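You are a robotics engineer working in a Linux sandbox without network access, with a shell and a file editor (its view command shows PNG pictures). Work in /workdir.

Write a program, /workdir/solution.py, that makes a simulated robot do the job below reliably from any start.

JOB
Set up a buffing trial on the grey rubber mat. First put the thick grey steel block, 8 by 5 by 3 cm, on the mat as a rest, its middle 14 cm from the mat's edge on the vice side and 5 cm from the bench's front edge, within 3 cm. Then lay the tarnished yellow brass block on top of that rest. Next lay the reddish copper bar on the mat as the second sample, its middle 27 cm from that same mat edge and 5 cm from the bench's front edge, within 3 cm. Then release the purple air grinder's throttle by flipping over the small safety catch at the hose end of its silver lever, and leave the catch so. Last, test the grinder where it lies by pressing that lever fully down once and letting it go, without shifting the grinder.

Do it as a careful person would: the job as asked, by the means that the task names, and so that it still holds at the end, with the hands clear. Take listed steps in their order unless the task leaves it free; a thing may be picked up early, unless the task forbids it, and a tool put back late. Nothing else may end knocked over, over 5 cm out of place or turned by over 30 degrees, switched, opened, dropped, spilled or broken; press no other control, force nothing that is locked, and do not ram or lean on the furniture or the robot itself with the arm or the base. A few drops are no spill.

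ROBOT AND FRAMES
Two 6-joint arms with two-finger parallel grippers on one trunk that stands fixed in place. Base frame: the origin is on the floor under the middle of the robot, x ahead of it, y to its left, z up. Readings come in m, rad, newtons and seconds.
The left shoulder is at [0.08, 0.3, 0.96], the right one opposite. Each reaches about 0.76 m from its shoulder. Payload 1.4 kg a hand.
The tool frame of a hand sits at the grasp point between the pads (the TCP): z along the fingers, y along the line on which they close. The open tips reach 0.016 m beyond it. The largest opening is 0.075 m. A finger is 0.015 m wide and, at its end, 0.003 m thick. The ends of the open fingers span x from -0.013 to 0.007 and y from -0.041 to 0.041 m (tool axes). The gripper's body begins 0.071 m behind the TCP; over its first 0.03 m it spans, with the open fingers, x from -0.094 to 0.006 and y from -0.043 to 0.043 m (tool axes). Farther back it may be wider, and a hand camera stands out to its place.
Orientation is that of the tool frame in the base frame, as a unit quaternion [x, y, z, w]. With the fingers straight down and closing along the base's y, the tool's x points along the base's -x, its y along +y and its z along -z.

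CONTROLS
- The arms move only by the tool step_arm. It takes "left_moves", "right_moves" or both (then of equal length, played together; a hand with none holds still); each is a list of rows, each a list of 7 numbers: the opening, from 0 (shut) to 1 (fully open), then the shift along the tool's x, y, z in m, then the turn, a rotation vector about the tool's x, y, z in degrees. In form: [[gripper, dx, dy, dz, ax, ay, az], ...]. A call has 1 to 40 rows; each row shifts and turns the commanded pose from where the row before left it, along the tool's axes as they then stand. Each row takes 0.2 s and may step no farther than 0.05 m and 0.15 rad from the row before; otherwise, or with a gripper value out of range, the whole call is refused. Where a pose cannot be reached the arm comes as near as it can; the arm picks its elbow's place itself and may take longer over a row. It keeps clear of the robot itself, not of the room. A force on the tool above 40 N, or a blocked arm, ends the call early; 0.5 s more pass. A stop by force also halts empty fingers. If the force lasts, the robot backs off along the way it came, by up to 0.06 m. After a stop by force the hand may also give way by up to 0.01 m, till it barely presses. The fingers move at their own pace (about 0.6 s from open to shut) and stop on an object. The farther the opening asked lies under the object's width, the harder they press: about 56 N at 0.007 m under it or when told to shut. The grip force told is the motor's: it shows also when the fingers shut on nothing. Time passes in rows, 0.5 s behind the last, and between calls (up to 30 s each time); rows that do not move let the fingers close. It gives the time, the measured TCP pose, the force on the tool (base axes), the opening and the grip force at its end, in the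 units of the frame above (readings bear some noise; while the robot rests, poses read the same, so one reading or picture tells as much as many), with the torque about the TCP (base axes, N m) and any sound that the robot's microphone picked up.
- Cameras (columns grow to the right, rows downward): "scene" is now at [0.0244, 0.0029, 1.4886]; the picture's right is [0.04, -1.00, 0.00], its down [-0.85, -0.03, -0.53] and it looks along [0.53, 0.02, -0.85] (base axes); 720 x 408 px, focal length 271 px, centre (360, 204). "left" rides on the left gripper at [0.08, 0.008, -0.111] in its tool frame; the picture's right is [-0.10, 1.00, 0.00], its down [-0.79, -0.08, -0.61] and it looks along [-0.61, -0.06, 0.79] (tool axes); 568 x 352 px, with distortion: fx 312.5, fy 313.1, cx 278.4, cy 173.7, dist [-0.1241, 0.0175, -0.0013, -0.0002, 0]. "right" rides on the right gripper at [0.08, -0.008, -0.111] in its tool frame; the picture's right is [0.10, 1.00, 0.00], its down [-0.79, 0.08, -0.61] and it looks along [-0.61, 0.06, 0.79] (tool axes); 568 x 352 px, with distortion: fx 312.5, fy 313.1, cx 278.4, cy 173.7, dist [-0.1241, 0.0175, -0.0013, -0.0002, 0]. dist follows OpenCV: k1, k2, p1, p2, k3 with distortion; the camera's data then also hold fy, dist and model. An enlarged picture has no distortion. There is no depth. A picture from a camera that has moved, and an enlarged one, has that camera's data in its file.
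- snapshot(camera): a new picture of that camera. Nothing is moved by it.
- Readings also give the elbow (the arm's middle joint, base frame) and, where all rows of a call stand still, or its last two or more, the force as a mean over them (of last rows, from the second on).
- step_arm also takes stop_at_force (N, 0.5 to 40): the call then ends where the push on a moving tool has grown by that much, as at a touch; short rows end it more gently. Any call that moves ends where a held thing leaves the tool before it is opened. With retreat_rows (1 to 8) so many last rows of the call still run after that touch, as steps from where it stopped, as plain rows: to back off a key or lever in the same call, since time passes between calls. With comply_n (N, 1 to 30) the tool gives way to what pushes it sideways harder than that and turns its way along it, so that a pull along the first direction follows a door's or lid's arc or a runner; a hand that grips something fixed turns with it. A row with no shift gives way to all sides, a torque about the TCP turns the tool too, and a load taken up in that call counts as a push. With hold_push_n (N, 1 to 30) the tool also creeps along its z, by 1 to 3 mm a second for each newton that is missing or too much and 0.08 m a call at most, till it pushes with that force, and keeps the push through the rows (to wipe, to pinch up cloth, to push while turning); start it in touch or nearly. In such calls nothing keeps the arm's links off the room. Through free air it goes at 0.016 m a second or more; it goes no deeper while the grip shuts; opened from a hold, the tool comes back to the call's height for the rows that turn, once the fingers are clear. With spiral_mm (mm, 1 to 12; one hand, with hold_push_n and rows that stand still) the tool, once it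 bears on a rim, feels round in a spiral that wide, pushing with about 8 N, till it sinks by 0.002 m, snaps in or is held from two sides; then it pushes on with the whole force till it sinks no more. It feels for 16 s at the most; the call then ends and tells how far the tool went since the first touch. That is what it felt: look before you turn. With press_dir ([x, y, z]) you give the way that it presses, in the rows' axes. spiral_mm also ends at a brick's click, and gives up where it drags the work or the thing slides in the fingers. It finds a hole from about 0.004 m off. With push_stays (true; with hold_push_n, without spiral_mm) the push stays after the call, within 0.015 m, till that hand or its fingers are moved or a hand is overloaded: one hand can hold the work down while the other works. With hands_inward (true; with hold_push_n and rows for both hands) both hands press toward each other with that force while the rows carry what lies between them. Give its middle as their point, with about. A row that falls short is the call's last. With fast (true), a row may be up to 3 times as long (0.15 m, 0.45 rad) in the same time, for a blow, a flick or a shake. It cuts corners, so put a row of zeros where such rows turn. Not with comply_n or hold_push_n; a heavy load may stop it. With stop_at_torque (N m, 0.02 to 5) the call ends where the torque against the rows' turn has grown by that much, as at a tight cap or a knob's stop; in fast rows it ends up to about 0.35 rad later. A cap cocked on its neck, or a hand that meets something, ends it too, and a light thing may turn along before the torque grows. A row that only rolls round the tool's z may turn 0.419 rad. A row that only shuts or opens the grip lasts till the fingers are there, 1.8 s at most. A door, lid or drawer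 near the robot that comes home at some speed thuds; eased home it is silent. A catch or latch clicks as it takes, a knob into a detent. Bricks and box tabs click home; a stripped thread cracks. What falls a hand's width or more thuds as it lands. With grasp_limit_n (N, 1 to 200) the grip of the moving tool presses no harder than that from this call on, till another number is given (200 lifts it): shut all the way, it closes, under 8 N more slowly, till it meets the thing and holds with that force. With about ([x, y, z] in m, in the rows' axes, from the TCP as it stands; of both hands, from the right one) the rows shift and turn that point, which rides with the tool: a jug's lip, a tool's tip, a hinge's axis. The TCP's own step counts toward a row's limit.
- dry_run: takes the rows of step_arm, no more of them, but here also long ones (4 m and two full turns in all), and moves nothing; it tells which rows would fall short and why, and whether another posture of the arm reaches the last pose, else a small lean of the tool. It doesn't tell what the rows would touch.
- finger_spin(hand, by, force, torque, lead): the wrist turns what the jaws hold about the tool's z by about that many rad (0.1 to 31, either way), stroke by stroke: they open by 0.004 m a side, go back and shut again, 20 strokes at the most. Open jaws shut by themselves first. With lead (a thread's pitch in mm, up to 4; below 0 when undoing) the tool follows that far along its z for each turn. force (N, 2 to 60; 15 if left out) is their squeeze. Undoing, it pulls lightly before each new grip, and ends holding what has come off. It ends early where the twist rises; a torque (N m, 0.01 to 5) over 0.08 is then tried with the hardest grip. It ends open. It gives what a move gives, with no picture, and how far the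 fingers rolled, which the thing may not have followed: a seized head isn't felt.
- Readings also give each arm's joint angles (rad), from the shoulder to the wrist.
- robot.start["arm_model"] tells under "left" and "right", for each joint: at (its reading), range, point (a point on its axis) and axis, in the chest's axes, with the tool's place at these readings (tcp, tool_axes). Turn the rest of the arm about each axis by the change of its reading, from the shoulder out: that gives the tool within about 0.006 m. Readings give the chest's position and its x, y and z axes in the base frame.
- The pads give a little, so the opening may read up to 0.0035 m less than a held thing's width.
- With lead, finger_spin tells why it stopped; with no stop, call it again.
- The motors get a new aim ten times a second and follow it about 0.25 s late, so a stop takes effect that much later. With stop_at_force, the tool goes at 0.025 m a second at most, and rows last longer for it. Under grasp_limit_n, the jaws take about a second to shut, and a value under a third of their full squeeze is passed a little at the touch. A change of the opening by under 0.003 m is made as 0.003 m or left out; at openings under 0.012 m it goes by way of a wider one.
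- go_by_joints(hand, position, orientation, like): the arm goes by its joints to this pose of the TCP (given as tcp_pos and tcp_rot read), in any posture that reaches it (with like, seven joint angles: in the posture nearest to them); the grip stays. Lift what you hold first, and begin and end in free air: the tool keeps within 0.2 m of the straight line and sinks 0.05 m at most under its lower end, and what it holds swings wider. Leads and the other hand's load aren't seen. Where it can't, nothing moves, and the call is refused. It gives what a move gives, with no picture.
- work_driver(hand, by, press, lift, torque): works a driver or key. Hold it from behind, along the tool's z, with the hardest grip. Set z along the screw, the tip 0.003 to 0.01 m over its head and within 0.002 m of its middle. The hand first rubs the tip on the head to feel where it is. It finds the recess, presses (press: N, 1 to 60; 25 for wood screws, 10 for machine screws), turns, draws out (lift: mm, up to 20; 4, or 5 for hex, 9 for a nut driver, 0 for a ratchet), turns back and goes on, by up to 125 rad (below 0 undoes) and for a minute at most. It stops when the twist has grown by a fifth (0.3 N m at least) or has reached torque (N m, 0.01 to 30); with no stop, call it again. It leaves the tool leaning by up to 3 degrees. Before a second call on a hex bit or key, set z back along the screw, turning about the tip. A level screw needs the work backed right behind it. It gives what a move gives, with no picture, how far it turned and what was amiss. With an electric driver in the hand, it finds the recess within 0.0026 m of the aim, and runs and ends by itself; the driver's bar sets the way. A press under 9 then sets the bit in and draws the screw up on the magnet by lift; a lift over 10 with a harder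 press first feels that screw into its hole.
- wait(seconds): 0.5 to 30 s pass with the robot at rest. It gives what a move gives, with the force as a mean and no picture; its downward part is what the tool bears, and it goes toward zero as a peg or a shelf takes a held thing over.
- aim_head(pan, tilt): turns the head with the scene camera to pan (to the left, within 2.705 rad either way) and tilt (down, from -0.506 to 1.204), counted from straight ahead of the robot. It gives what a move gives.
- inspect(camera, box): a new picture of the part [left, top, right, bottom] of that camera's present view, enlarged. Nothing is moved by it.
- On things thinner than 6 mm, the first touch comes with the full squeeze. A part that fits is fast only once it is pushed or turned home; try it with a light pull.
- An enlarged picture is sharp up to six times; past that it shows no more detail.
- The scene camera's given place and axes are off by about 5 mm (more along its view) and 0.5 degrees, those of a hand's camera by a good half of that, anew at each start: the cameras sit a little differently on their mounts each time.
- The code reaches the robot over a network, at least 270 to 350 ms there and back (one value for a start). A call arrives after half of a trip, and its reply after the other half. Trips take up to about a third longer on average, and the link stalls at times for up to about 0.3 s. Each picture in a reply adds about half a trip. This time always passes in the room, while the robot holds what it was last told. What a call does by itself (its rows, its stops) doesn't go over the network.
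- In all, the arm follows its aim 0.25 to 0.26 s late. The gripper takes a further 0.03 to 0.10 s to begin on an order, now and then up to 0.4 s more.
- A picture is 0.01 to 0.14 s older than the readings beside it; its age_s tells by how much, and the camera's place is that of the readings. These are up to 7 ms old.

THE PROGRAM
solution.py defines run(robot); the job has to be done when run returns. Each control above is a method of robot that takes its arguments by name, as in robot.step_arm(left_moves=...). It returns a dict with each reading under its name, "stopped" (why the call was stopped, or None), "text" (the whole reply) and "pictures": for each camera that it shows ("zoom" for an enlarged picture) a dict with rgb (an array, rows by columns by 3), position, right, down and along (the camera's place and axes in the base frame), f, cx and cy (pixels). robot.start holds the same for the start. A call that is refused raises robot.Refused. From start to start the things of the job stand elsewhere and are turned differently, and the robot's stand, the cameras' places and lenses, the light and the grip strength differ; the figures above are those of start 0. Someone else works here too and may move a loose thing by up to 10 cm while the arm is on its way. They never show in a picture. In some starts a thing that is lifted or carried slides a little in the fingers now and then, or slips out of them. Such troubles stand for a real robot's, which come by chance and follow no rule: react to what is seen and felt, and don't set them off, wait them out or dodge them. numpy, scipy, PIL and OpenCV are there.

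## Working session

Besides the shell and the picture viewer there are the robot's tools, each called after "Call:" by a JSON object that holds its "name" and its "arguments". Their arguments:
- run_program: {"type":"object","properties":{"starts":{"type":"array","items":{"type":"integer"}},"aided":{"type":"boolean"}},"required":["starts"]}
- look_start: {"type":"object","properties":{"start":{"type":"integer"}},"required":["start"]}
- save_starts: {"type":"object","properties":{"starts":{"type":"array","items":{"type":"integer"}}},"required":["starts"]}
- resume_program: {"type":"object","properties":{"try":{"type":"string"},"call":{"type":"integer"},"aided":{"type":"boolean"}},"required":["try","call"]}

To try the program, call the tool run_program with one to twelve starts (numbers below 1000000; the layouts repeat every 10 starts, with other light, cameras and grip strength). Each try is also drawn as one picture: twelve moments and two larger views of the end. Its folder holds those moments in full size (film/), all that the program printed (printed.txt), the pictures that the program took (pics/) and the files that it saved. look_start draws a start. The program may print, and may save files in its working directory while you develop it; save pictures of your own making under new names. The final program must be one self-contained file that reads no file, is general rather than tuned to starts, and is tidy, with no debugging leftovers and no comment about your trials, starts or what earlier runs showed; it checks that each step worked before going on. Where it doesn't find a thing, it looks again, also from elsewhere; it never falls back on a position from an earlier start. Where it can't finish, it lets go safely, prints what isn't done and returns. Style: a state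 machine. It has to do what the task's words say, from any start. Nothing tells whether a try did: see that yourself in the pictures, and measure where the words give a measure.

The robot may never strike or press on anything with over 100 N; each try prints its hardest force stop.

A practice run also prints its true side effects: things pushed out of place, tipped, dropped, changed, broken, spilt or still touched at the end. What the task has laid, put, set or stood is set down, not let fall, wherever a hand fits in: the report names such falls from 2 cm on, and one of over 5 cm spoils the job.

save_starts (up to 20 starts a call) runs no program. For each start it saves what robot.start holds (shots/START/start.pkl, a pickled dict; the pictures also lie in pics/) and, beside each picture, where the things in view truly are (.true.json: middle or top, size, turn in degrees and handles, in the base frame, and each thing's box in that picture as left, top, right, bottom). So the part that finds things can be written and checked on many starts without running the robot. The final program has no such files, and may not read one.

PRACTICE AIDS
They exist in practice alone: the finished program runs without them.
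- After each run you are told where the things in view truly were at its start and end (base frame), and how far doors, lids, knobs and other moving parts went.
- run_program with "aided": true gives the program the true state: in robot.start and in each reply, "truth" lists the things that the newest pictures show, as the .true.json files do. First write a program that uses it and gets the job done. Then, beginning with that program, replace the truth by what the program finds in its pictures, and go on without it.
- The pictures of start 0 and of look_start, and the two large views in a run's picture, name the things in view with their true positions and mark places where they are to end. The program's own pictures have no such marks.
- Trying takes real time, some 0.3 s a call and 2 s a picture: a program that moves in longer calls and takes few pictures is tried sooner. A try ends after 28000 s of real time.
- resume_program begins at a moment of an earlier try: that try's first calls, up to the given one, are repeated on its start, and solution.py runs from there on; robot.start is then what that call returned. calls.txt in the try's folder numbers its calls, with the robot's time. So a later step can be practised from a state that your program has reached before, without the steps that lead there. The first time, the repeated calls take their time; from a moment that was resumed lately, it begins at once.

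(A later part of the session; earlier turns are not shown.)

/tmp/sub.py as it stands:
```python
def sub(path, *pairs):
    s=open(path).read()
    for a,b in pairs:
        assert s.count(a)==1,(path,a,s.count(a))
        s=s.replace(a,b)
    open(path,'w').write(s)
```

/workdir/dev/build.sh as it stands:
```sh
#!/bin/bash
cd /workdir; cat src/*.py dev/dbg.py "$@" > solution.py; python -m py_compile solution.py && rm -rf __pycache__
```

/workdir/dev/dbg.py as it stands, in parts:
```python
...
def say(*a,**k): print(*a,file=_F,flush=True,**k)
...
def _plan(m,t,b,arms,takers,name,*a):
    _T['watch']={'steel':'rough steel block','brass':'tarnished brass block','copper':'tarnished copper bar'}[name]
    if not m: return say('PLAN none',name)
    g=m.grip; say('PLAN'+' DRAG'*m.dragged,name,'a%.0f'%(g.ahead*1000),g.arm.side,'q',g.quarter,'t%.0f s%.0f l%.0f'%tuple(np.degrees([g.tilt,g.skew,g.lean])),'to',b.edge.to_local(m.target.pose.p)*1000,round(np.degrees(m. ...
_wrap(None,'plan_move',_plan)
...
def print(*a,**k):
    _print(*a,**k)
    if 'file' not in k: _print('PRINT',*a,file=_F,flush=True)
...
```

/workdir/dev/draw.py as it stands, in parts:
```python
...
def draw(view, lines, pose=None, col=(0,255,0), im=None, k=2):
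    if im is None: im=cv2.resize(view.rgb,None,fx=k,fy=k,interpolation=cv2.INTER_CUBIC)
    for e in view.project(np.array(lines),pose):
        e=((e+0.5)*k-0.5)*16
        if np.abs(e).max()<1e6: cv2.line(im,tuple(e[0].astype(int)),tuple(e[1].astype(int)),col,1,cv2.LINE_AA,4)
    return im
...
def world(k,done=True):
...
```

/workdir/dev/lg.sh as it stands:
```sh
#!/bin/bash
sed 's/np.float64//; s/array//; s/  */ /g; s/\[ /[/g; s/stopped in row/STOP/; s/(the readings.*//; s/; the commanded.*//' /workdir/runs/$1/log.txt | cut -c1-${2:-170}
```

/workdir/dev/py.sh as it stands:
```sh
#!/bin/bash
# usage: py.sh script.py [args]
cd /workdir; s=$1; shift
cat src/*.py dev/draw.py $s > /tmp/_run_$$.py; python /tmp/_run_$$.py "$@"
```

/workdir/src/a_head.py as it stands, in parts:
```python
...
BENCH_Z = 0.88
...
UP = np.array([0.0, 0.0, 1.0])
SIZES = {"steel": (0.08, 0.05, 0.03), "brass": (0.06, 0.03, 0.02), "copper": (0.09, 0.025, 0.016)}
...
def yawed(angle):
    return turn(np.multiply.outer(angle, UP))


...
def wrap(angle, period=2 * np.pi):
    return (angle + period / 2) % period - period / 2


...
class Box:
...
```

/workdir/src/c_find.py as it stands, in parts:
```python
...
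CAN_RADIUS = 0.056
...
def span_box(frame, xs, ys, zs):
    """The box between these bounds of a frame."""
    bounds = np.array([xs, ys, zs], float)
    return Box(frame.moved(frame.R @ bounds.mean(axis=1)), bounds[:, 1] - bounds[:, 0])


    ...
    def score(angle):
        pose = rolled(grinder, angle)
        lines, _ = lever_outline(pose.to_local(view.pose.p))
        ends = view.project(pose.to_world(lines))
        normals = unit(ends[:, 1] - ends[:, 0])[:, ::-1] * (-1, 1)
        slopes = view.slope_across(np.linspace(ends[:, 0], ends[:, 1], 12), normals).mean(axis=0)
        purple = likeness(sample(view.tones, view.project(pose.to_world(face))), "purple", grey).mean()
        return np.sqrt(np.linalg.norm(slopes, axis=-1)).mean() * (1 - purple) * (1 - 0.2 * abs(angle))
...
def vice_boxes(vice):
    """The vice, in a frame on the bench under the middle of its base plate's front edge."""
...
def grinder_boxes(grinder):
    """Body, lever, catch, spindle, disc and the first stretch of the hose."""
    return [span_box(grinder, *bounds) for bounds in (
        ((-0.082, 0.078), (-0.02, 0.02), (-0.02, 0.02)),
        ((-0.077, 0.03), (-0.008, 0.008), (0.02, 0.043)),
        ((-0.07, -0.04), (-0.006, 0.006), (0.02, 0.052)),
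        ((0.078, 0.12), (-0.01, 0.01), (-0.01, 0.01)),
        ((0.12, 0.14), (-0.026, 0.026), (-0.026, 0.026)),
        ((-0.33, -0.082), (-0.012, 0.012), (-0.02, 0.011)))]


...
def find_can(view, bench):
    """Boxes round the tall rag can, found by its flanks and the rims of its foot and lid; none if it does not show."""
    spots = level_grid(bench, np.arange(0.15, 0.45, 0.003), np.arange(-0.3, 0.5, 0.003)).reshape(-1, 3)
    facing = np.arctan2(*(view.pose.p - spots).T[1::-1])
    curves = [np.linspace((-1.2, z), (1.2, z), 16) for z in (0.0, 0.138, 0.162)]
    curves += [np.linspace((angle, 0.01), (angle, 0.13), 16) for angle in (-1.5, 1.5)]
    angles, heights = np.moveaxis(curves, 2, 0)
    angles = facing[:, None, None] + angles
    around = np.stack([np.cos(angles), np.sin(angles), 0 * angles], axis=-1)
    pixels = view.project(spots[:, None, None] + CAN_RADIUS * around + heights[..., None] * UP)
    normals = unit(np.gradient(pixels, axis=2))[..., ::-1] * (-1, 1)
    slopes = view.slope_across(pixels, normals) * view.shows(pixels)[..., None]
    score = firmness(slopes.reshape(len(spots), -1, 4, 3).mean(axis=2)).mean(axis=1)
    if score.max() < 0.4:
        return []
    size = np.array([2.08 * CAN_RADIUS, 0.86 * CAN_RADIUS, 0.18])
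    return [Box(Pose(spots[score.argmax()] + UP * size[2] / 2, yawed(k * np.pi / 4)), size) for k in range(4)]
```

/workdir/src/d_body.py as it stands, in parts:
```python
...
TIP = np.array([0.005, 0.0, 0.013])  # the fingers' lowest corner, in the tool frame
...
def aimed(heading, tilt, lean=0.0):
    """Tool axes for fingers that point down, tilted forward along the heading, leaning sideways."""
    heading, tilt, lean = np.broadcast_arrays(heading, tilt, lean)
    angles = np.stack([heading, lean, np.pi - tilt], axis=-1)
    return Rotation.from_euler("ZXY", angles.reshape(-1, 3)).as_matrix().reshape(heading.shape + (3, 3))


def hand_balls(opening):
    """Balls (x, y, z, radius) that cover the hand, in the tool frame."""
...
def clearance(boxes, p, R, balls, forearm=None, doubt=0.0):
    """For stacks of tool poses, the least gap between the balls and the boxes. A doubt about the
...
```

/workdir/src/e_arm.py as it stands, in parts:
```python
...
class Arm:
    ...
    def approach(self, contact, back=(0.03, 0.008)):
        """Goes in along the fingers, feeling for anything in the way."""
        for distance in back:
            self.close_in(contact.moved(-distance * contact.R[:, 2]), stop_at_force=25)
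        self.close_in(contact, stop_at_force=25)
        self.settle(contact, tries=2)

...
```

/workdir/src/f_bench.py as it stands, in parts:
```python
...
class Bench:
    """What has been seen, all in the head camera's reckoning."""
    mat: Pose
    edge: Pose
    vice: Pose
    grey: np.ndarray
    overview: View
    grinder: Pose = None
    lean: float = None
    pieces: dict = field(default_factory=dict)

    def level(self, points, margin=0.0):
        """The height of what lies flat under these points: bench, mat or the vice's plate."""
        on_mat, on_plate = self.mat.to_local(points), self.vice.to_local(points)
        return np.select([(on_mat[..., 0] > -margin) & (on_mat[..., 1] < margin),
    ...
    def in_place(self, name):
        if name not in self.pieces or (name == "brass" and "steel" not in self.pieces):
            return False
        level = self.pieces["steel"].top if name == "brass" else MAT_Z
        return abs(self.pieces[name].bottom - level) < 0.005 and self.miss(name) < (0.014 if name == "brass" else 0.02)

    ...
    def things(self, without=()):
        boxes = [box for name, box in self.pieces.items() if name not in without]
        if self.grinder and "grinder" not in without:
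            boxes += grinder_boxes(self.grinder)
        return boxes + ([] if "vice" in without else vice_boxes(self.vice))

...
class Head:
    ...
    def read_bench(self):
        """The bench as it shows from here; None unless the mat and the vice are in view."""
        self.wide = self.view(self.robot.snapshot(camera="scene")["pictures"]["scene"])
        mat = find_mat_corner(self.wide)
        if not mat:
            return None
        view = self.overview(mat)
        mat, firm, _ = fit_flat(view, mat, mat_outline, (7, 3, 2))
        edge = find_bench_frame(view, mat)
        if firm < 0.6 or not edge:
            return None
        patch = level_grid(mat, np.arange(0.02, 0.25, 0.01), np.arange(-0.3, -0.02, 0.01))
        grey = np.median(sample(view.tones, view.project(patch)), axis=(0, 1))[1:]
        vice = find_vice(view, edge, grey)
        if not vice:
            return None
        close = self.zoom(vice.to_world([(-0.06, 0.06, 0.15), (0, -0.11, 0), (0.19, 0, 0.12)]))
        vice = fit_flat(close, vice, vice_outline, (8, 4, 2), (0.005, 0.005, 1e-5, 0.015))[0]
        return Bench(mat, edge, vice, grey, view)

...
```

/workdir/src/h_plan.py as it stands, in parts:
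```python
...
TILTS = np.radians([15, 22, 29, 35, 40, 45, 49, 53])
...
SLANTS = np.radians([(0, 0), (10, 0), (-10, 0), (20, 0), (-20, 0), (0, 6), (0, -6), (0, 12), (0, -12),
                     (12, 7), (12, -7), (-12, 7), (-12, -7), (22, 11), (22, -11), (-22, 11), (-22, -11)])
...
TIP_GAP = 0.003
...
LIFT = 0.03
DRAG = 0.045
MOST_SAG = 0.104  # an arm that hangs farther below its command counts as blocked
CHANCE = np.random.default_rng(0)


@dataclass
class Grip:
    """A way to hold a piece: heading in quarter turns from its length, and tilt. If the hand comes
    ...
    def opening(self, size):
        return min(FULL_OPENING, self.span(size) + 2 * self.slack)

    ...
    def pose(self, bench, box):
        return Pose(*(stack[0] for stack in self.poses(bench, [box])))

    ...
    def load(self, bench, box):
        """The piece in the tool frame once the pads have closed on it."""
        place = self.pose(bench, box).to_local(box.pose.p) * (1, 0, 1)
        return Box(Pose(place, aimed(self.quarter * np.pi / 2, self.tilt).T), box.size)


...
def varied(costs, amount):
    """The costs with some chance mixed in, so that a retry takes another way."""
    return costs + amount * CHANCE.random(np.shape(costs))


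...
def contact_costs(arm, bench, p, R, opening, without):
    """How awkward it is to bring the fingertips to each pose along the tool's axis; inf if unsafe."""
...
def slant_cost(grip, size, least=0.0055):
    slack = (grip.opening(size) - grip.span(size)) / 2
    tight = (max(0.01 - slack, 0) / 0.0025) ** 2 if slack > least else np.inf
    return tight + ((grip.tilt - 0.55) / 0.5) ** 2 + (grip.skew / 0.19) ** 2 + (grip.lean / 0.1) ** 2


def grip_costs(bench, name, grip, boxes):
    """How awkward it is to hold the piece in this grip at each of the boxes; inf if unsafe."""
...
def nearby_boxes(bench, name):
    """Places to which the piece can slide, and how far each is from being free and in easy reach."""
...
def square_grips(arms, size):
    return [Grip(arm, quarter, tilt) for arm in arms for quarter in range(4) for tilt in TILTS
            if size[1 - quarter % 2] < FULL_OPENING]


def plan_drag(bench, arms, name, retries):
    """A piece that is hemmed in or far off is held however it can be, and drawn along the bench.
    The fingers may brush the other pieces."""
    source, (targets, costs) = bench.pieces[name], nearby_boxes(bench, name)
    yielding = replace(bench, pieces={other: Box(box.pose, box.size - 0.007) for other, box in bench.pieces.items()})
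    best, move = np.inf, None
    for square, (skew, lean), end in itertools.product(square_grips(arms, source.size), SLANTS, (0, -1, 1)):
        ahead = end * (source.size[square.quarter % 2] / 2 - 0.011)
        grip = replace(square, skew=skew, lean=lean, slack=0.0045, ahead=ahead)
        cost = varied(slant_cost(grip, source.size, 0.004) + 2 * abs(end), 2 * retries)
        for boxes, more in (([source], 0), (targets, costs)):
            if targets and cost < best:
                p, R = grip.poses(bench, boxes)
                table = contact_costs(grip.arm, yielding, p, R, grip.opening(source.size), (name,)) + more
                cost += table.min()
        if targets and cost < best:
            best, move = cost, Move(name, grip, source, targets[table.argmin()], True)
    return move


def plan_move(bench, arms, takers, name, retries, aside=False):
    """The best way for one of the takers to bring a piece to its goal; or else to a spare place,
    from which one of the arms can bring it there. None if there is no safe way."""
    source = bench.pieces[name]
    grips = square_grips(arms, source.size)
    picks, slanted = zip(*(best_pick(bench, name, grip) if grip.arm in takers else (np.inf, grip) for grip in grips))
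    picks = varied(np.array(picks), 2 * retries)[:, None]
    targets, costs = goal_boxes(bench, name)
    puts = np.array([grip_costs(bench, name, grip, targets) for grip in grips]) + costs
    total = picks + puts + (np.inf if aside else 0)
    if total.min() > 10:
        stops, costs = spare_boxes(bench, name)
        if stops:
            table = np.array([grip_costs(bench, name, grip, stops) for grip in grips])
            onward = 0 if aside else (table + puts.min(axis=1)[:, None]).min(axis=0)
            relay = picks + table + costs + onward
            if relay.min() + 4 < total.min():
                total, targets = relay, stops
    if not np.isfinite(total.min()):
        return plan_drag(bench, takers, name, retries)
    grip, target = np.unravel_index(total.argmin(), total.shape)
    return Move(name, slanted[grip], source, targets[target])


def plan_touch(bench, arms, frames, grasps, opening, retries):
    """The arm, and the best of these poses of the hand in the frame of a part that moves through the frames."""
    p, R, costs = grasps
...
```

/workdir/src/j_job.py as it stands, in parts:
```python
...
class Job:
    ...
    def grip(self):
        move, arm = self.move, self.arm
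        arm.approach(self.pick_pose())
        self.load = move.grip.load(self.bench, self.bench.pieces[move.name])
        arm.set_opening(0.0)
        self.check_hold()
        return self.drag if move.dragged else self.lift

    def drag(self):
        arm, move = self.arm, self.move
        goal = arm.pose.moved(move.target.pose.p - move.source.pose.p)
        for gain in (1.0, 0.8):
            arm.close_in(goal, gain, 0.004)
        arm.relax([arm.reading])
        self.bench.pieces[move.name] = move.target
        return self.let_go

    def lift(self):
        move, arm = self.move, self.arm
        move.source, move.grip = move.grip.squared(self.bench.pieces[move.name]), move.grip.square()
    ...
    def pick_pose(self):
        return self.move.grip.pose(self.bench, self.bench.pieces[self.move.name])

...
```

```bash
cd /workdir && PYTHONPATH=/tmp python - <<'E'
from sub import sub
sub('src/c_find.py',("(0.0, 0.138, 0.162)","(0.0, 0.154, 0.16)"),("if score.max() < 0.4:\n        return []","if score.max() < 0.6:\n        return []"))
sub('src/f_bench.py',("    vice: Pose\n    grey","    vice: Pose\n    can: list\n    grey"),
("return Bench(mat, edge, vice, grey, view)","return Bench(mat, edge, vice, find_can(view, edge), grey, view)"),
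("""        return boxes + ([] if "vice" in without else vice_boxes(self.vice))""","""        return boxes + self.can + ([] if "vice" in without else vice_boxes(self.vice))"""))
E
sed -n '/^def unflat/,$p' dev/draw.py; cat dev/t_moved.py; dev/lg.sh 051_start103 170 | grep -v confirm | sed -n '/PLAN brass/,/SURVEY/p' | head -24; python - <<'E'
import json
for t in json.load(open('/workdir/shots/3/pics/000_scene.true.json'))['things']:
    if any(k in t['name'] for k in('disc','grinder','brass')): print(t)
E
```

```text
def unflat(b):
    P=lambda q:None if q is None else Pose(*q)
    return Bench(P(b['mat']),P(b['edge']),P(b['vice']),b['grey'],None,P(b['grinder']),None,{n:Box(P(x[0]),x[1]) for n,x in b['pieces'].items()})
def matches(run):
    out=[]
    for tag,m in pickle.load(open(sorted(glob.glob(f'/workdir/runs/*{run}'))[-1]+'/log.pkl','rb')):
        if tag!='match': continue
        p,R=m['pose']; v=View(dict(rgb=m['rgb'],f=m['f'],cx=m['centre'][0]+.5,cy=m['centre'][1]+.5,position=p,right=R[:,0],down=R[:,1],along=R[:,2])); v.hidden=m['hidden'].astype(np.float32)
        a=FakeArm(); a.reading=Pose(*m['reading']); a.error=m['error']; a.matched=m['matched']; a.side=m['side']; a.mount=m['mount']; a.width=m['width']
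        out.append((a,v,unflat(m['bench']),m['focus'],m['without']))
    return out
class FakeRobot: pass
def world(k,done=True):
    rb=FakeRobot(); rb.start=pickle.load(open(f'/workdir/shots/{k}/start.pkl','rb')); o=stand(k)
    arms=[Arm(rb,s) for s in ('left','right')]
    P=lambda x,y,z,a: flat_pose(x+o[0],y+o[1],z,np.radians(a))
    b=Bench(P(.4047,.116,MAT_Z,-1),P(.4,.116,BENCH_Z,0),P(.4,.438,BENCH_Z,0),np.array([-0.05,-0.04]),None,P(.557,.026,AXIS_Z,78),CATCH_LOCKED,{n:true_box(layout(k),n) for n in SIZES})
    if done:
        for n in SIZES:
            for it in range(3):
                b.pieces[n]=plan_move(b,arms,arms,n,0).target
                if b.in_place(n): break
    return b,arms
def mk(r):
    v=View(dict(rgb=r['rgb'],f=r['f'],cx=r['centre'][0]+.5,cy=r['centre'][1]+.5,position=r['pose'][0],right=r['pose'][1][:,0],down=r['pose'][1][:,1],along=r['pose'][1][:,2]))
    if 'hidden' in r: v.hidden=r['hidden'].astype(np.float32)
    return v
def kept(run): return pickle.load(open(sorted(glob.glob(f'/workdir/runs/*{run}'))[-1]+'/log.pkl','rb'))
def roll_of(g): return round(np.degrees(np.arctan2(g.R[2,1],g.R[2,2])),1)
import copy
def cases(k,count,seed=0):
    rng=np.random.default_rng(100*seed+k); b,arms=world(k,False); o=stand(k)
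    for name in SIZES:
        n=0
        while n<count:
            a=rng.uniform(0,2*np.pi); d=rng.uniform(0.04,0.10); s=b.pieces[name]
            box=Box(flat_pose(s.pose.p[0]+d*np.cos(a),s.pose.p[1]+d*np.sin(a),0,s.pose.yaw+rng.uniform(-.3,.3)),s.size)
            lv=b.level(box.corners())
            if np.ptp(lv): continue
            box.pose.p[2]=lv[0]+s.size[2]/2
            pts=box_balls(box)[:,:3]
            if min(x.distance(pts).min() for x in b.things((name,)))<0.005: continue
            if np.linalg.norm(pts[:,:2]-(0.7+o[0],0.34+o[1]),axis=1).min()<0.064: continue
            if b.edge.to_local(pts)[:,0].min()<0.0: continue
            n+=1; c=copy.deepcopy(b); c.pieces[name]=box
            yield name,c,arms
        for it in range(3):
            b.pieces[name]=plan_move(b,arms,arms,name,0).target
            if b.in_place(name): break
def solve(name,b,arms):
    out=[]
    for it in range(4):
        m=plan_move(b,arms,arms,name,0); g=m.grip
        out.append(f"{m.name[0]}:{g.arm.side[0]}q{g.quarter} t{np.degrees(g.tilt):.0f} s{np.degrees(g.skew):.0f} l{np.degrees(g.lean):.0f} c{grip_costs(b,m.name,g,[m.source])[0]:.0f}")
        b.pieces[m.name]=m.target
        if b.in_place(name): return out
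    raise Setback('loops')
if __name__=='__main__' and len(sys.argv)>2:
  for k in map(int,sys.argv[2:]):
    for i,(name,b,arms) in enumerate(cases(k,int(sys.argv[1]))):
        s=b.pieces[name]; pts=box_balls(s)[:,:3]
        gaps={n:x.distance(pts).min() for n,x in b.pieces.items() if n!=name}
        gaps['vice']=min(x.distance(pts).min() for x in vice_boxes(b.vice)); gaps['grinder']=min(x.distance(pts).min() for x in grinder_boxes(b.grinder))
        near=min(gaps,key=gaps.get)
        head=f"{k}.{i} {name} {b.edge.to_local(s.pose.p)[0]*1000:.0f},{b.edge.to_local(s.pose.p)[1]*1000:.0f} yaw {np.degrees(wrap(s.pose.yaw,np.pi)):.0f} {near} {gaps[near]*1000:.0f}"
        try: print('ok  ',head,*solve(name,b,arms),flush=True)
        except Setback as e: print('FAIL',head,e,flush=True)
PLAN brass a0 left q 0 t53 s-12 l-7 to [51.9 -142.3 48. ] -75 6s
 t162.6 l set_opening<look_out n1 p[186.3 499.3 1063. ] lag[0.2 0.9 1.4][-0. -0. 0.1] w74.9 T[618. 163. 890.]
 t168.4 l follow<travel n20 p[542.1 145. 997.1] lag[-1.4 1.2 -0.4][0. -0.1 0.3] w74.9 T[618. 163. 890.]
MATCH d11 True firm 0.94 err [-1.3 5.3 4. ][-0.3 -2.3 1.3] step 0.5 0.5 seen 0.17
REFIND brass (([0.3, 0.4, -0. ]), (-0.4), np.float64(0.95))
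PLAN brass a0 left q 0 t53 s-12 l-7 to [51.9 -142.3 48. ] -75 6s
 t180.0 l set_opening<reach n1 p[545.8 143.6 997.3] lag[2. -0.3 -0.6][-0.2 -0.4 0.1] w51.8 T[618. 163. 890.]
 t181.9 l follow<travel n4 p[567.4 155. 927.3] lag[-1.9 1.3 -6.3][0.4 0.7 0.2] w51.8 T[618. 163. 890.]
MATCH d12 True firm 0.97 err [-1.9 5.6 5.1][-0.7 -1.7 1.3] step 0.3 0.6 seen 0.25
REFIND brass (([0.4, 0.1, 0. ]), (0.5), np.float64(0.95))
 t187.4 l close_in<approach n6 p[594.2 159.9 924.7] lag[-0.2 -0.7 2.5][0. -0.6 0.2] w51.8 T[618. 163. 890.]
 t189.5 l close_in<approach n6 p[607.1 169. 900.2] lag[-2.2 0.8 0.1][-0.1 -0.1 0.2] w51.8 T[618. 163. 890.]
 t190.9 l close_in<approach n2 p[616.4 169.4 898.5] lag[-1. 0.6 0.7][0.1 0.1 0.1] w51.8 T[618. 163. 890.]
 t192.3 l set_opening<grip n1 p[617.9 169.7 900. ] lag[0.5 0.9 2.2][0.3 -0.2 0. ] w29.8 T[620. 160. 892.]
 t196.4 l lift<lift n16 p[613.6 170. 921.9] lag[-1.2 0.8 -4.7][0.3 0.6 -0.1] w29.8 T[616. 164. 913.]
 t197.7 l close_in<settle n2 p[615. 169.9 926.8] lag[-1.2 1.5 -4.7][0.4 0.7 0. ] w29.8 T[617. 164. 918.]
 t204.8 l follow<travel n28 p[489.7 -30. 989.6] lag[-1.4 2.2 0.8][-0.1 0.4 0.3] w29.5 T[491. -40. 976.]
LOAD d13 [0. 2.7 -7.8] [0. 4.3 0. ] 0.99
MATCH d14 True firm 0.87 err [-0.1 4.1 2. ][0.5 -0.8 1. ] step 2.1 0.8 seen 0.32
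REFIND steel (([-0.6, 0.5, 0. ]), (0.4), np.float64(0.82))
 t212.4 l close_in<sink n7 p[500. -66.2 976.7] lag[-0.3 1.3 1.8][0. -0. -0.2] w29.5 T[499. -75. 963.]
 t214.1 l close_in<sink n2 p[500.1 -66.4 967.1] lag[0.9 0.4 3. ][-0.1 -0.2 -0.1] w29.5 T[499. -76. 953.]
 t217.3 l relax<lay n11 p[498. -65.9 942.3] lag[-0.4 0.5 0.1][-0. -0.1 0.1] w29.5 T[497. -75. 929.]
 t219.3 l set_opening<let_go n1 p[499. -65. 942.8] lag[0.6 1.4 0.6][-0. -0.1 0.3] w50.6 T[497. -74. 928.]
{'name': 'tarnished brass block', 'centre': [0.618, 0.163, 0.89], 'size': [0.06, 0.03, 0.02], 'yaw': 36.0, 'tilt': 0, 'foot_top_z': [0.88, 0.9], 'box': [196, 134, 226, 159]}
{'name': 'fine buffing disc', 'centre': [0.635, 0.107, 0.909], 'size': [0.05, 0.05, 0.011], 'yaw': -12.0, 'tilt': 90, 'foot_top_z': [0.884, 0.934], 'box': [226, 119, 235, 141]}
{'name': 'grinder spindle', 'centre': [0.631, 0.086, 0.909], 'moves': 'turns', 'axis': [0.21, 0.98, 0.0], 'pivot': [0.622, 0.047, 0.909], 'now': 0.0, 'shut_open': [0.0, 360.0], 'box': [229, 120, 258, 140]}
{'name': 'air die grinder', 'centre': [0.602, -0.043, 0.912], 'size': [0.041, 0.049, 0.185], 'yaw': -12.0, 'tilt': 90, 'foot_top_z': [0.887, 0.937], 'box': [257, 115, 329, 138]}
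```

```bash
cd /workdir && PYTHONPATH=/tmp python - <<'E'
from sub import sub
sub('src/c_find.py',('''    """Body, lever, catch, spindle, disc and the first stretch of the hose."""
    return [span_box(grinder, *bounds) for bounds in (
        ((-0.082, 0.078), (-0.02, 0.02), (-0.02, 0.02)),''','''    """Body, lever, catch, spindle, disc and the first stretch of the hose. The disc gets a wider
    berth, since a touch there sets the grinder rolling."""
    return [span_box(grinder, *bounds) for bounds in (
        ((-0.082, 0.078), (-0.021, 0.021), (-0.02, 0.02)),'''),
("((0.12, 0.14), (-0.026, 0.026), (-0.026, 0.026)),","((0.118, 0.146), (-0.029, 0.029), (-0.026, 0.028)),"))
sub('src/h_plan.py',('''@dataclass
class Move:''','''class Hook(Grip):
    """The fingers, a little apart, reach down behind a piece in order to draw it toward the hand."""

    def span(self, size):
        return 0.0

    def poses(self, bench, boxes):
        size, centres = boxes[0].size, np.array([box.pose.p for box in boxes])
        headings = np.array([box.pose.yaw for box in boxes]) + self.quarter * np.pi / 2
        R = aimed(headings + self.skew, self.tilt)
        tips = centres + size[self.quarter % 2] / 2 * yawed(headings)[..., 0] + size[2] / 2 * UP
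        tips += (0.007 + 0.015 * abs(self.skew)) * yawed(headings + self.skew)[..., 0]
        tips += R[..., 2] * min(size[2] - 2 * TIP_GAP, 0.015) / np.cos(self.tilt)
        return tips - R @ TIP, R


@dataclass
class Move:'''))
s=open('src/h_plan.py').read()
a=s.index('def plan_drag('); b=s.index('def plan_move(')
s=s[:a]+'''def drag_grips(arms, size):
    """Ways to get hold of a piece for dragging it, each with what speaks against it."""
    for square, (skew, lean), end in itertools.product(square_grips(arms, size), SLANTS, (0, -1, 1)):
        grip = replace(square, skew=skew, lean=lean, slack=0.0045, ahead=end * (size[square.quarter % 2] / 2 - 0.011))
        yield slant_cost(grip, size, 0.004) + 2 * abs(end), grip
    for arm, quarter, tilt, skew in itertools.product(arms, range(4), TILTS, np.radians(np.arange(-36, 37, 12))):
        hook = Hook(arm, quarter, tilt, skew, slack=0.008)
        yield slant_cost(hook, size) + 2, hook


def plan_drag(bench, arms, name, retries):
    """The cost and the way to draw a piece along the bench, if it is hemmed in or far off.
    The fingers may brush the other pieces."""
    source, (targets, costs) = bench.pieces[name], nearby_boxes(bench, name)
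    yielding = replace(bench, pieces={other: Box(box.pose, box.size - 0.007) for other, box in bench.pieces.items()})
    best, move = np.inf, None
    for cost, grip in drag_grips(arms, source.size) if targets else ():
        cost, onward = varied(cost, 2 * retries), costs
        if isinstance(grip, Hook):
            heading = yawed(source.pose.yaw + grip.quarter * np.pi / 2 + grip.skew / 2)[:, 0]
            onward = np.where([(source.pose.p - box.pose.p) @ heading > 0.85 * DRAG for box in targets], costs, np.inf)
        for boxes, more in (([source], 0), (targets, onward)):
            if cost + onward.min() < best or (boxes is targets and cost < best):
                p, R = grip.poses(bench, boxes)
                table = contact_costs(grip.arm, yielding, p, R, grip.opening(source.size), (name,)) + more
                cost += table.min()
            else:
                cost = np.inf
        if cost < best:
            best, move = cost, Move(name, grip, source, targets[table.argmin()], True)
    return best, move


'''+s[b:]
open('src/h_plan.py','w').write(s)
sub('src/h_plan.py',('''            if cost + onward.min() < best or (boxes is targets and cost < best):
                p, R = grip.poses(bench, boxes)
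                table = contact_costs(grip.arm, yielding, p, R, grip.opening(source.size), (name,)) + more
                cost += table.min()
            else:
                cost = np.inf
        if cost < best:
''','''            if cost + onward.min() >= best:
                break
            p, R = grip.poses(bench, boxes)
            table = contact_costs(grip.arm, yielding, p, R, grip.opening(source.size), (name,)) + more
            cost += table.min()
            if boxes is targets and cost < best:
    '''),
('''    if not np.isfinite(total.min()):
        return plan_drag(bench, takers, name, retries)
''','''    if not np.isfinite(total.min()):
        return plan_drag(bench, takers, name, retries)[1]
'''))
sub('dev/draw.py',("P(b['vice']),b['grey']","P(b['vice']),[],b['grey']"),("P(.4,.438,BENCH_Z,0),np.array","P(.4,.438,BENCH_Z,0),[Box(P(.7,.342,.97,45*k),np.array([2.08*CAN_RADIUS,.86*CAN_RADIUS,.18])) for k in range(4)],np.array"))
E
sed -n '/^def plan_drag/,/^def plan_move/p' src/h_plan.py
cat > /tmp/t10.py <<'E'
def gap_of(b,m,box):
    g=m.grip; p,R=g.poses(b,[box]); balls=hand_balls(g.opening(box.size))
    f=lambda things: min(clearance(things,p-k*R[...,2],R,balls)[0] for k in (0,.015,.03))*1000
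    return '%.0f/%.0f'%(f(grinder_boxes(b.grinder)),f(b.things((m.name,'grinder','steel') if box.bottom>0.9 else (m.name,'grinder'))))
for k in map(int,sys.argv[1:]):
    b,arms=world(k,False); out=[]
    for n in SIZES:
        for it in range(4):
            m=plan_move(b,arms,arms,n,0); g=m.grip
            out.append(f"{n[0]}{'D'*m.dragged}{'H'*isinstance(g,Hook)}:{g.arm.side[0]}q{g.quarter} t{np.degrees(g.tilt):.0f} s{np.degrees(g.skew):.0f} l{np.degrees(g.lean):.0f} c{grip_costs(b,n,g,[m.source])[0]:.0f}+{grip_costs(b,n,g.square(),[m.target])[0]:.0f} g{gap_of(b,m,m.source)} y{np.degrees(wrap(m.target.pose.yaw,np.pi)):.0f}")
            b.pieces[n]=m.target
            if b.in_place(n): break
    print(k,*out,sep=' | ',flush=True)
E
(dev/py.sh /tmp/t10.py 0 1 2 3 4 > /tmp/o1 & dev/py.sh /tmp/t10.py 5 6 7 8 9 > /tmp/o2; wait); cat /tmp/o1 /tmp/o2
```

```text
def plan_drag(bench, arms, name, retries):
    """The cost and the way to draw a piece along the bench, if it is hemmed in or far off.
    The fingers may brush the other pieces."""
    source, (targets, costs) = bench.pieces[name], nearby_boxes(bench, name)
    yielding = replace(bench, pieces={other: Box(box.pose, box.size - 0.007) for other, box in bench.pieces.items()})
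    best, move = np.inf, None
    for cost, grip in drag_grips(arms, source.size) if targets else ():
        cost, onward = varied(cost, 2 * retries), costs
        if isinstance(grip, Hook):
            heading = yawed(source.pose.yaw + grip.quarter * np.pi / 2 + grip.skew / 2)[:, 0]
            onward = np.where([(source.pose.p - box.pose.p) @ heading > 0.85 * DRAG for box in targets], costs, np.inf)
        for boxes, more in (([source], 0), (targets, onward)):
            if cost + onward.min() >= best:
                break
            p, R = grip.poses(bench, boxes)
            table = contact_costs(grip.arm, yielding, p, R, grip.opening(source.size), (name,)) + more
            cost += table.min()
            if boxes is targets and cost < best:
                best, move = cost, Move(name, grip, source, targets[table.argmin()], True)
    return best, move


def plan_move(bench, arms, takers, name, retries, aside=False):
0 | s:lq0 t22 s10 l0 c1+2 g60/29 y-75 | b:lq2 t45 s12 l7 c9+0 g10/22 y-75 | c:lq0 t45 s0 l0 c3+1 g60/11 y-68
1 | s:lq0 t45 s0 l0 c0+2 g60/40 y-83 | b:lq0 t49 s-22 l-11 c16+0 g5/27 y-75 | c:lq0 t29 s0 l0 c3+0 g60/11 y30 | c:rq0 t49 s0 l0 c0+0 g51/60 y68
2 | s:lq2 t40 s0 l0 c0+0 g60/22 y-75 | b:lq2 t45 s0 l-6 c8+0 g8/27 y-75 | c:lq0 t49 s0 l0 c0+1 g60/30 y-60
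3 | s:lq0 t45 s0 l0 c0+2 g60/60 y-83 | b:lq0 t53 s-22 l-11 c20+1 g3/50 y-83 | c:lq0 t35 s0 l0 c7+0 g60/8 y30 | c:rq0 t49 s0 l0 c0+0 g51/60 y68
4 | s:lq0 t22 s-10 l0 c4+2 g60/19 y-75 | b:lq0 t35 s0 l0 c0+0 g44/46 y-75 | c:lq0 t45 s0 l6 c6+1 g60/6 y-68
5 | s:lq2 t45 s0 l0 c0+2 g60/38 y0 | s:rq2 t40 s0 l0 c1+0 g60/60 y75 | b:lq0 t45 s0 l0 c1+0 g19/39 y0 | b:rq0 t40 s0 l0 c0+0 g60/25 y68 | c:lq0 t45 s0 l6 c9+0 g60/6 y15 | c:rq0 t53 s0 l0 c1+1 g57/60 y60
6 | s:lq0 t22 s10 l0 c5+3 g50/9 y0 | s:rq0 t40 s0 l0 c0+0 g60/60 y83 | b:lq0 t49 s0 l0 c0+0 g22/50 y-75 | c:lq0 t35 s0 l0 c4+0 g60/9 y30 | c:rq0 t49 s0 l0 c0+0 g51/60 y68
7 | s:lq0 t35 s0 l0 c0+0 g60/52 y90 | b:lq2 t29 s10 l0 c5+0 g26/14 y-75 | c:lq0 t45 s0 l0 c7+0 g60/8 y-68
8 | s:lq2 t40 s-10 l0 c4+0 g60/29 y-75 | b:lq1 t40 s0 l6 c3+1 g34/16 y90 | c:lq0 t49 s0 l0 c1+1 g60/22 y-60
9 | s:lq0 t45 s-12 l-7 c4+2 g60/60 y-83 | b:lq0 t49 s0 l-6 c6+0 g8/41 y-75 | c:lq0 t29 s0 l0 c5+0 g60/5 y30 | c:rq0 t49 s0 l0 c0+0 g51/60 y68
```

```bash
cd /workdir && PYTHONPATH=/tmp python - <<'E'
from sub import sub
s=open('src/h_plan.py').read()
a=s.index('def plan_drag('); b=s.index('def plan_move(')
s=s[:a]+'''def plan_drag(bench, arms, name, retries, limit):
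    """The best way to draw a piece along the bench, if one is less awkward than the limit.
    The fingers may brush the other pieces."""
    source, (targets, costs) = bench.pieces[name], nearby_boxes(bench, name)
    yielding = replace(bench, pieces={other: Box(box.pose, box.size - 0.007) for other, box in bench.pieces.items()})

    def awkward(grip, boxes):
        return contact_costs(grip.arm, yielding, *grip.poses(bench, boxes), grip.opening(source.size), (name,))
    move = None
    for cost, grip in drag_grips(arms, source.size) if targets else ():
        table = varied(cost, 2 * retries) + costs - costs.min()
        if isinstance(grip, Hook):
            heading = yawed(source.pose.yaw + grip.quarter * np.pi / 2 + grip.skew / 2)[:, 0]
            table[[(source.pose.p - box.pose.p) @ heading < 0.85 * DRAG for box in targets]] = np.inf
        if table.min() < limit:
            table += awkward(grip, [source])
        if table.min() < limit:
            table += awkward(grip, targets) / 2
        if table.min() < limit:
            limit, move = table.min(), Move(name, grip, source, targets[table.argmin()], True)
    return move


'''+s[b:]
open('src/h_plan.py','w').write(s)
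sub('src/h_plan.py',('''    if not np.isfinite(total.min()):
        return plan_drag(bench, takers, name, retries)[1]
    grip, target = np.unravel_index(total.argmin(), total.shape)
    return Move(name, slanted[grip], source, targets[target])
''','''    grip, target = np.unravel_index(total.argmin(), total.shape)
    if not np.isfinite(total.min()):
        return plan_drag(bench, takers, name, retries, np.inf)
    drag = picks[grip, 0] > AWKWARD + 4 * retries and plan_drag(bench, takers, name, retries, picks[grip, 0])
    return drag or Move(name, slanted[grip], source, targets[target])
'''),
("DRAG = 0.045\n","DRAG = 0.045\nAWKWARD = 11  # the cost of a grip from which the piece is better drawn to an easier place first\n"),
('''    from which one of the arms can bring it there. None if there is no safe way."""''','''    from which one of the arms can bring it there; or a drag. None if there is no safe way."""'''))
sub('src/j_job.py',('''        arm.approach(self.pick_pose())
        self.load''','''        arm.approach(self.pick_pose())
        if isinstance(move.grip, Hook):
            return self.drag
        self.load'''),
('''        self.bench.pieces[move.name] = move.target
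        return self.let_go

    def lift''','''        self.bench.pieces[move.name] = move.target
        self.retries += 1
        return self.let_go if self.load else self.clear

    def lift'''))
sub('dev/dbg.py',("say('PLAN'+' DRAG'*m.dragged,","say('PLAN'+' DRAG'*m.dragged+' HOOK'*isinstance(g,Hook),"))
E
sed -i "s/^for k in map(int,sys.argv\[1:\]):/for k in sys.argv[1:]:\n    far=k=='f'; k=0 if far else int(k)/; s/    for n in SIZES:/    for n in SIZES:\n        if far and n=='brass': b.pieces[n]=Box(flat_pose(.68,.242,.89,np.radians(116)),b.pieces[n].size)/; s/ y{np.degrees(wrap(m.target.pose.yaw,np.pi)):.0f}/ y{np.degrees(wrap(m.target.pose.yaw,np.pi)):.0f} {np.round((m.target.pose.p-m.source.pose.p)[:2]*1000) if m.dragged else ''}/" /tmp/t10.py; (dev/py.sh /tmp/t10.py 1 f > /tmp/o1 & dev/py.sh /tmp/t10.py 3 > /tmp/o2; wait); cat /tmp/o1 /tmp/o2
```

```text
1 | s:lq0 t45 s0 l0 c0+2 g60/40 y-83  | bDH:lq3 t45 s12 l0 c2+inf g22/26 y45 [-43.  12.] | b:lq0 t45 s0 l0 c0+0 g23/28 y-68  | c:lq0 t29 s0 l0 c3+0 g60/11 y30  | c:rq0 t49 s0 l0 c0+0 g51/60 y68 
3 | s:lq0 t45 s0 l0 c0+2 g60/60 y-83  | bD:lq3 t35 s0 l6 cinf+5 g17/24 y36 [-43. -12.] | b:lq0 t45 s0 l-6 c3+0 g14/60 y-68  | c:lq0 t35 s0 l0 c7+0 g60/8 y30  | c:rq0 t49 s0 l0 c0+0 g51/60 y68 Traceback (most recent call last):
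  File "/tmp/_run_11534.py", line 2279, in <module>
    m=plan_move(b,arms,arms,n,0); g=m.grip
                                    ^^^^^^
AttributeError: 'NoneType' object has no attribute 'grip'
```

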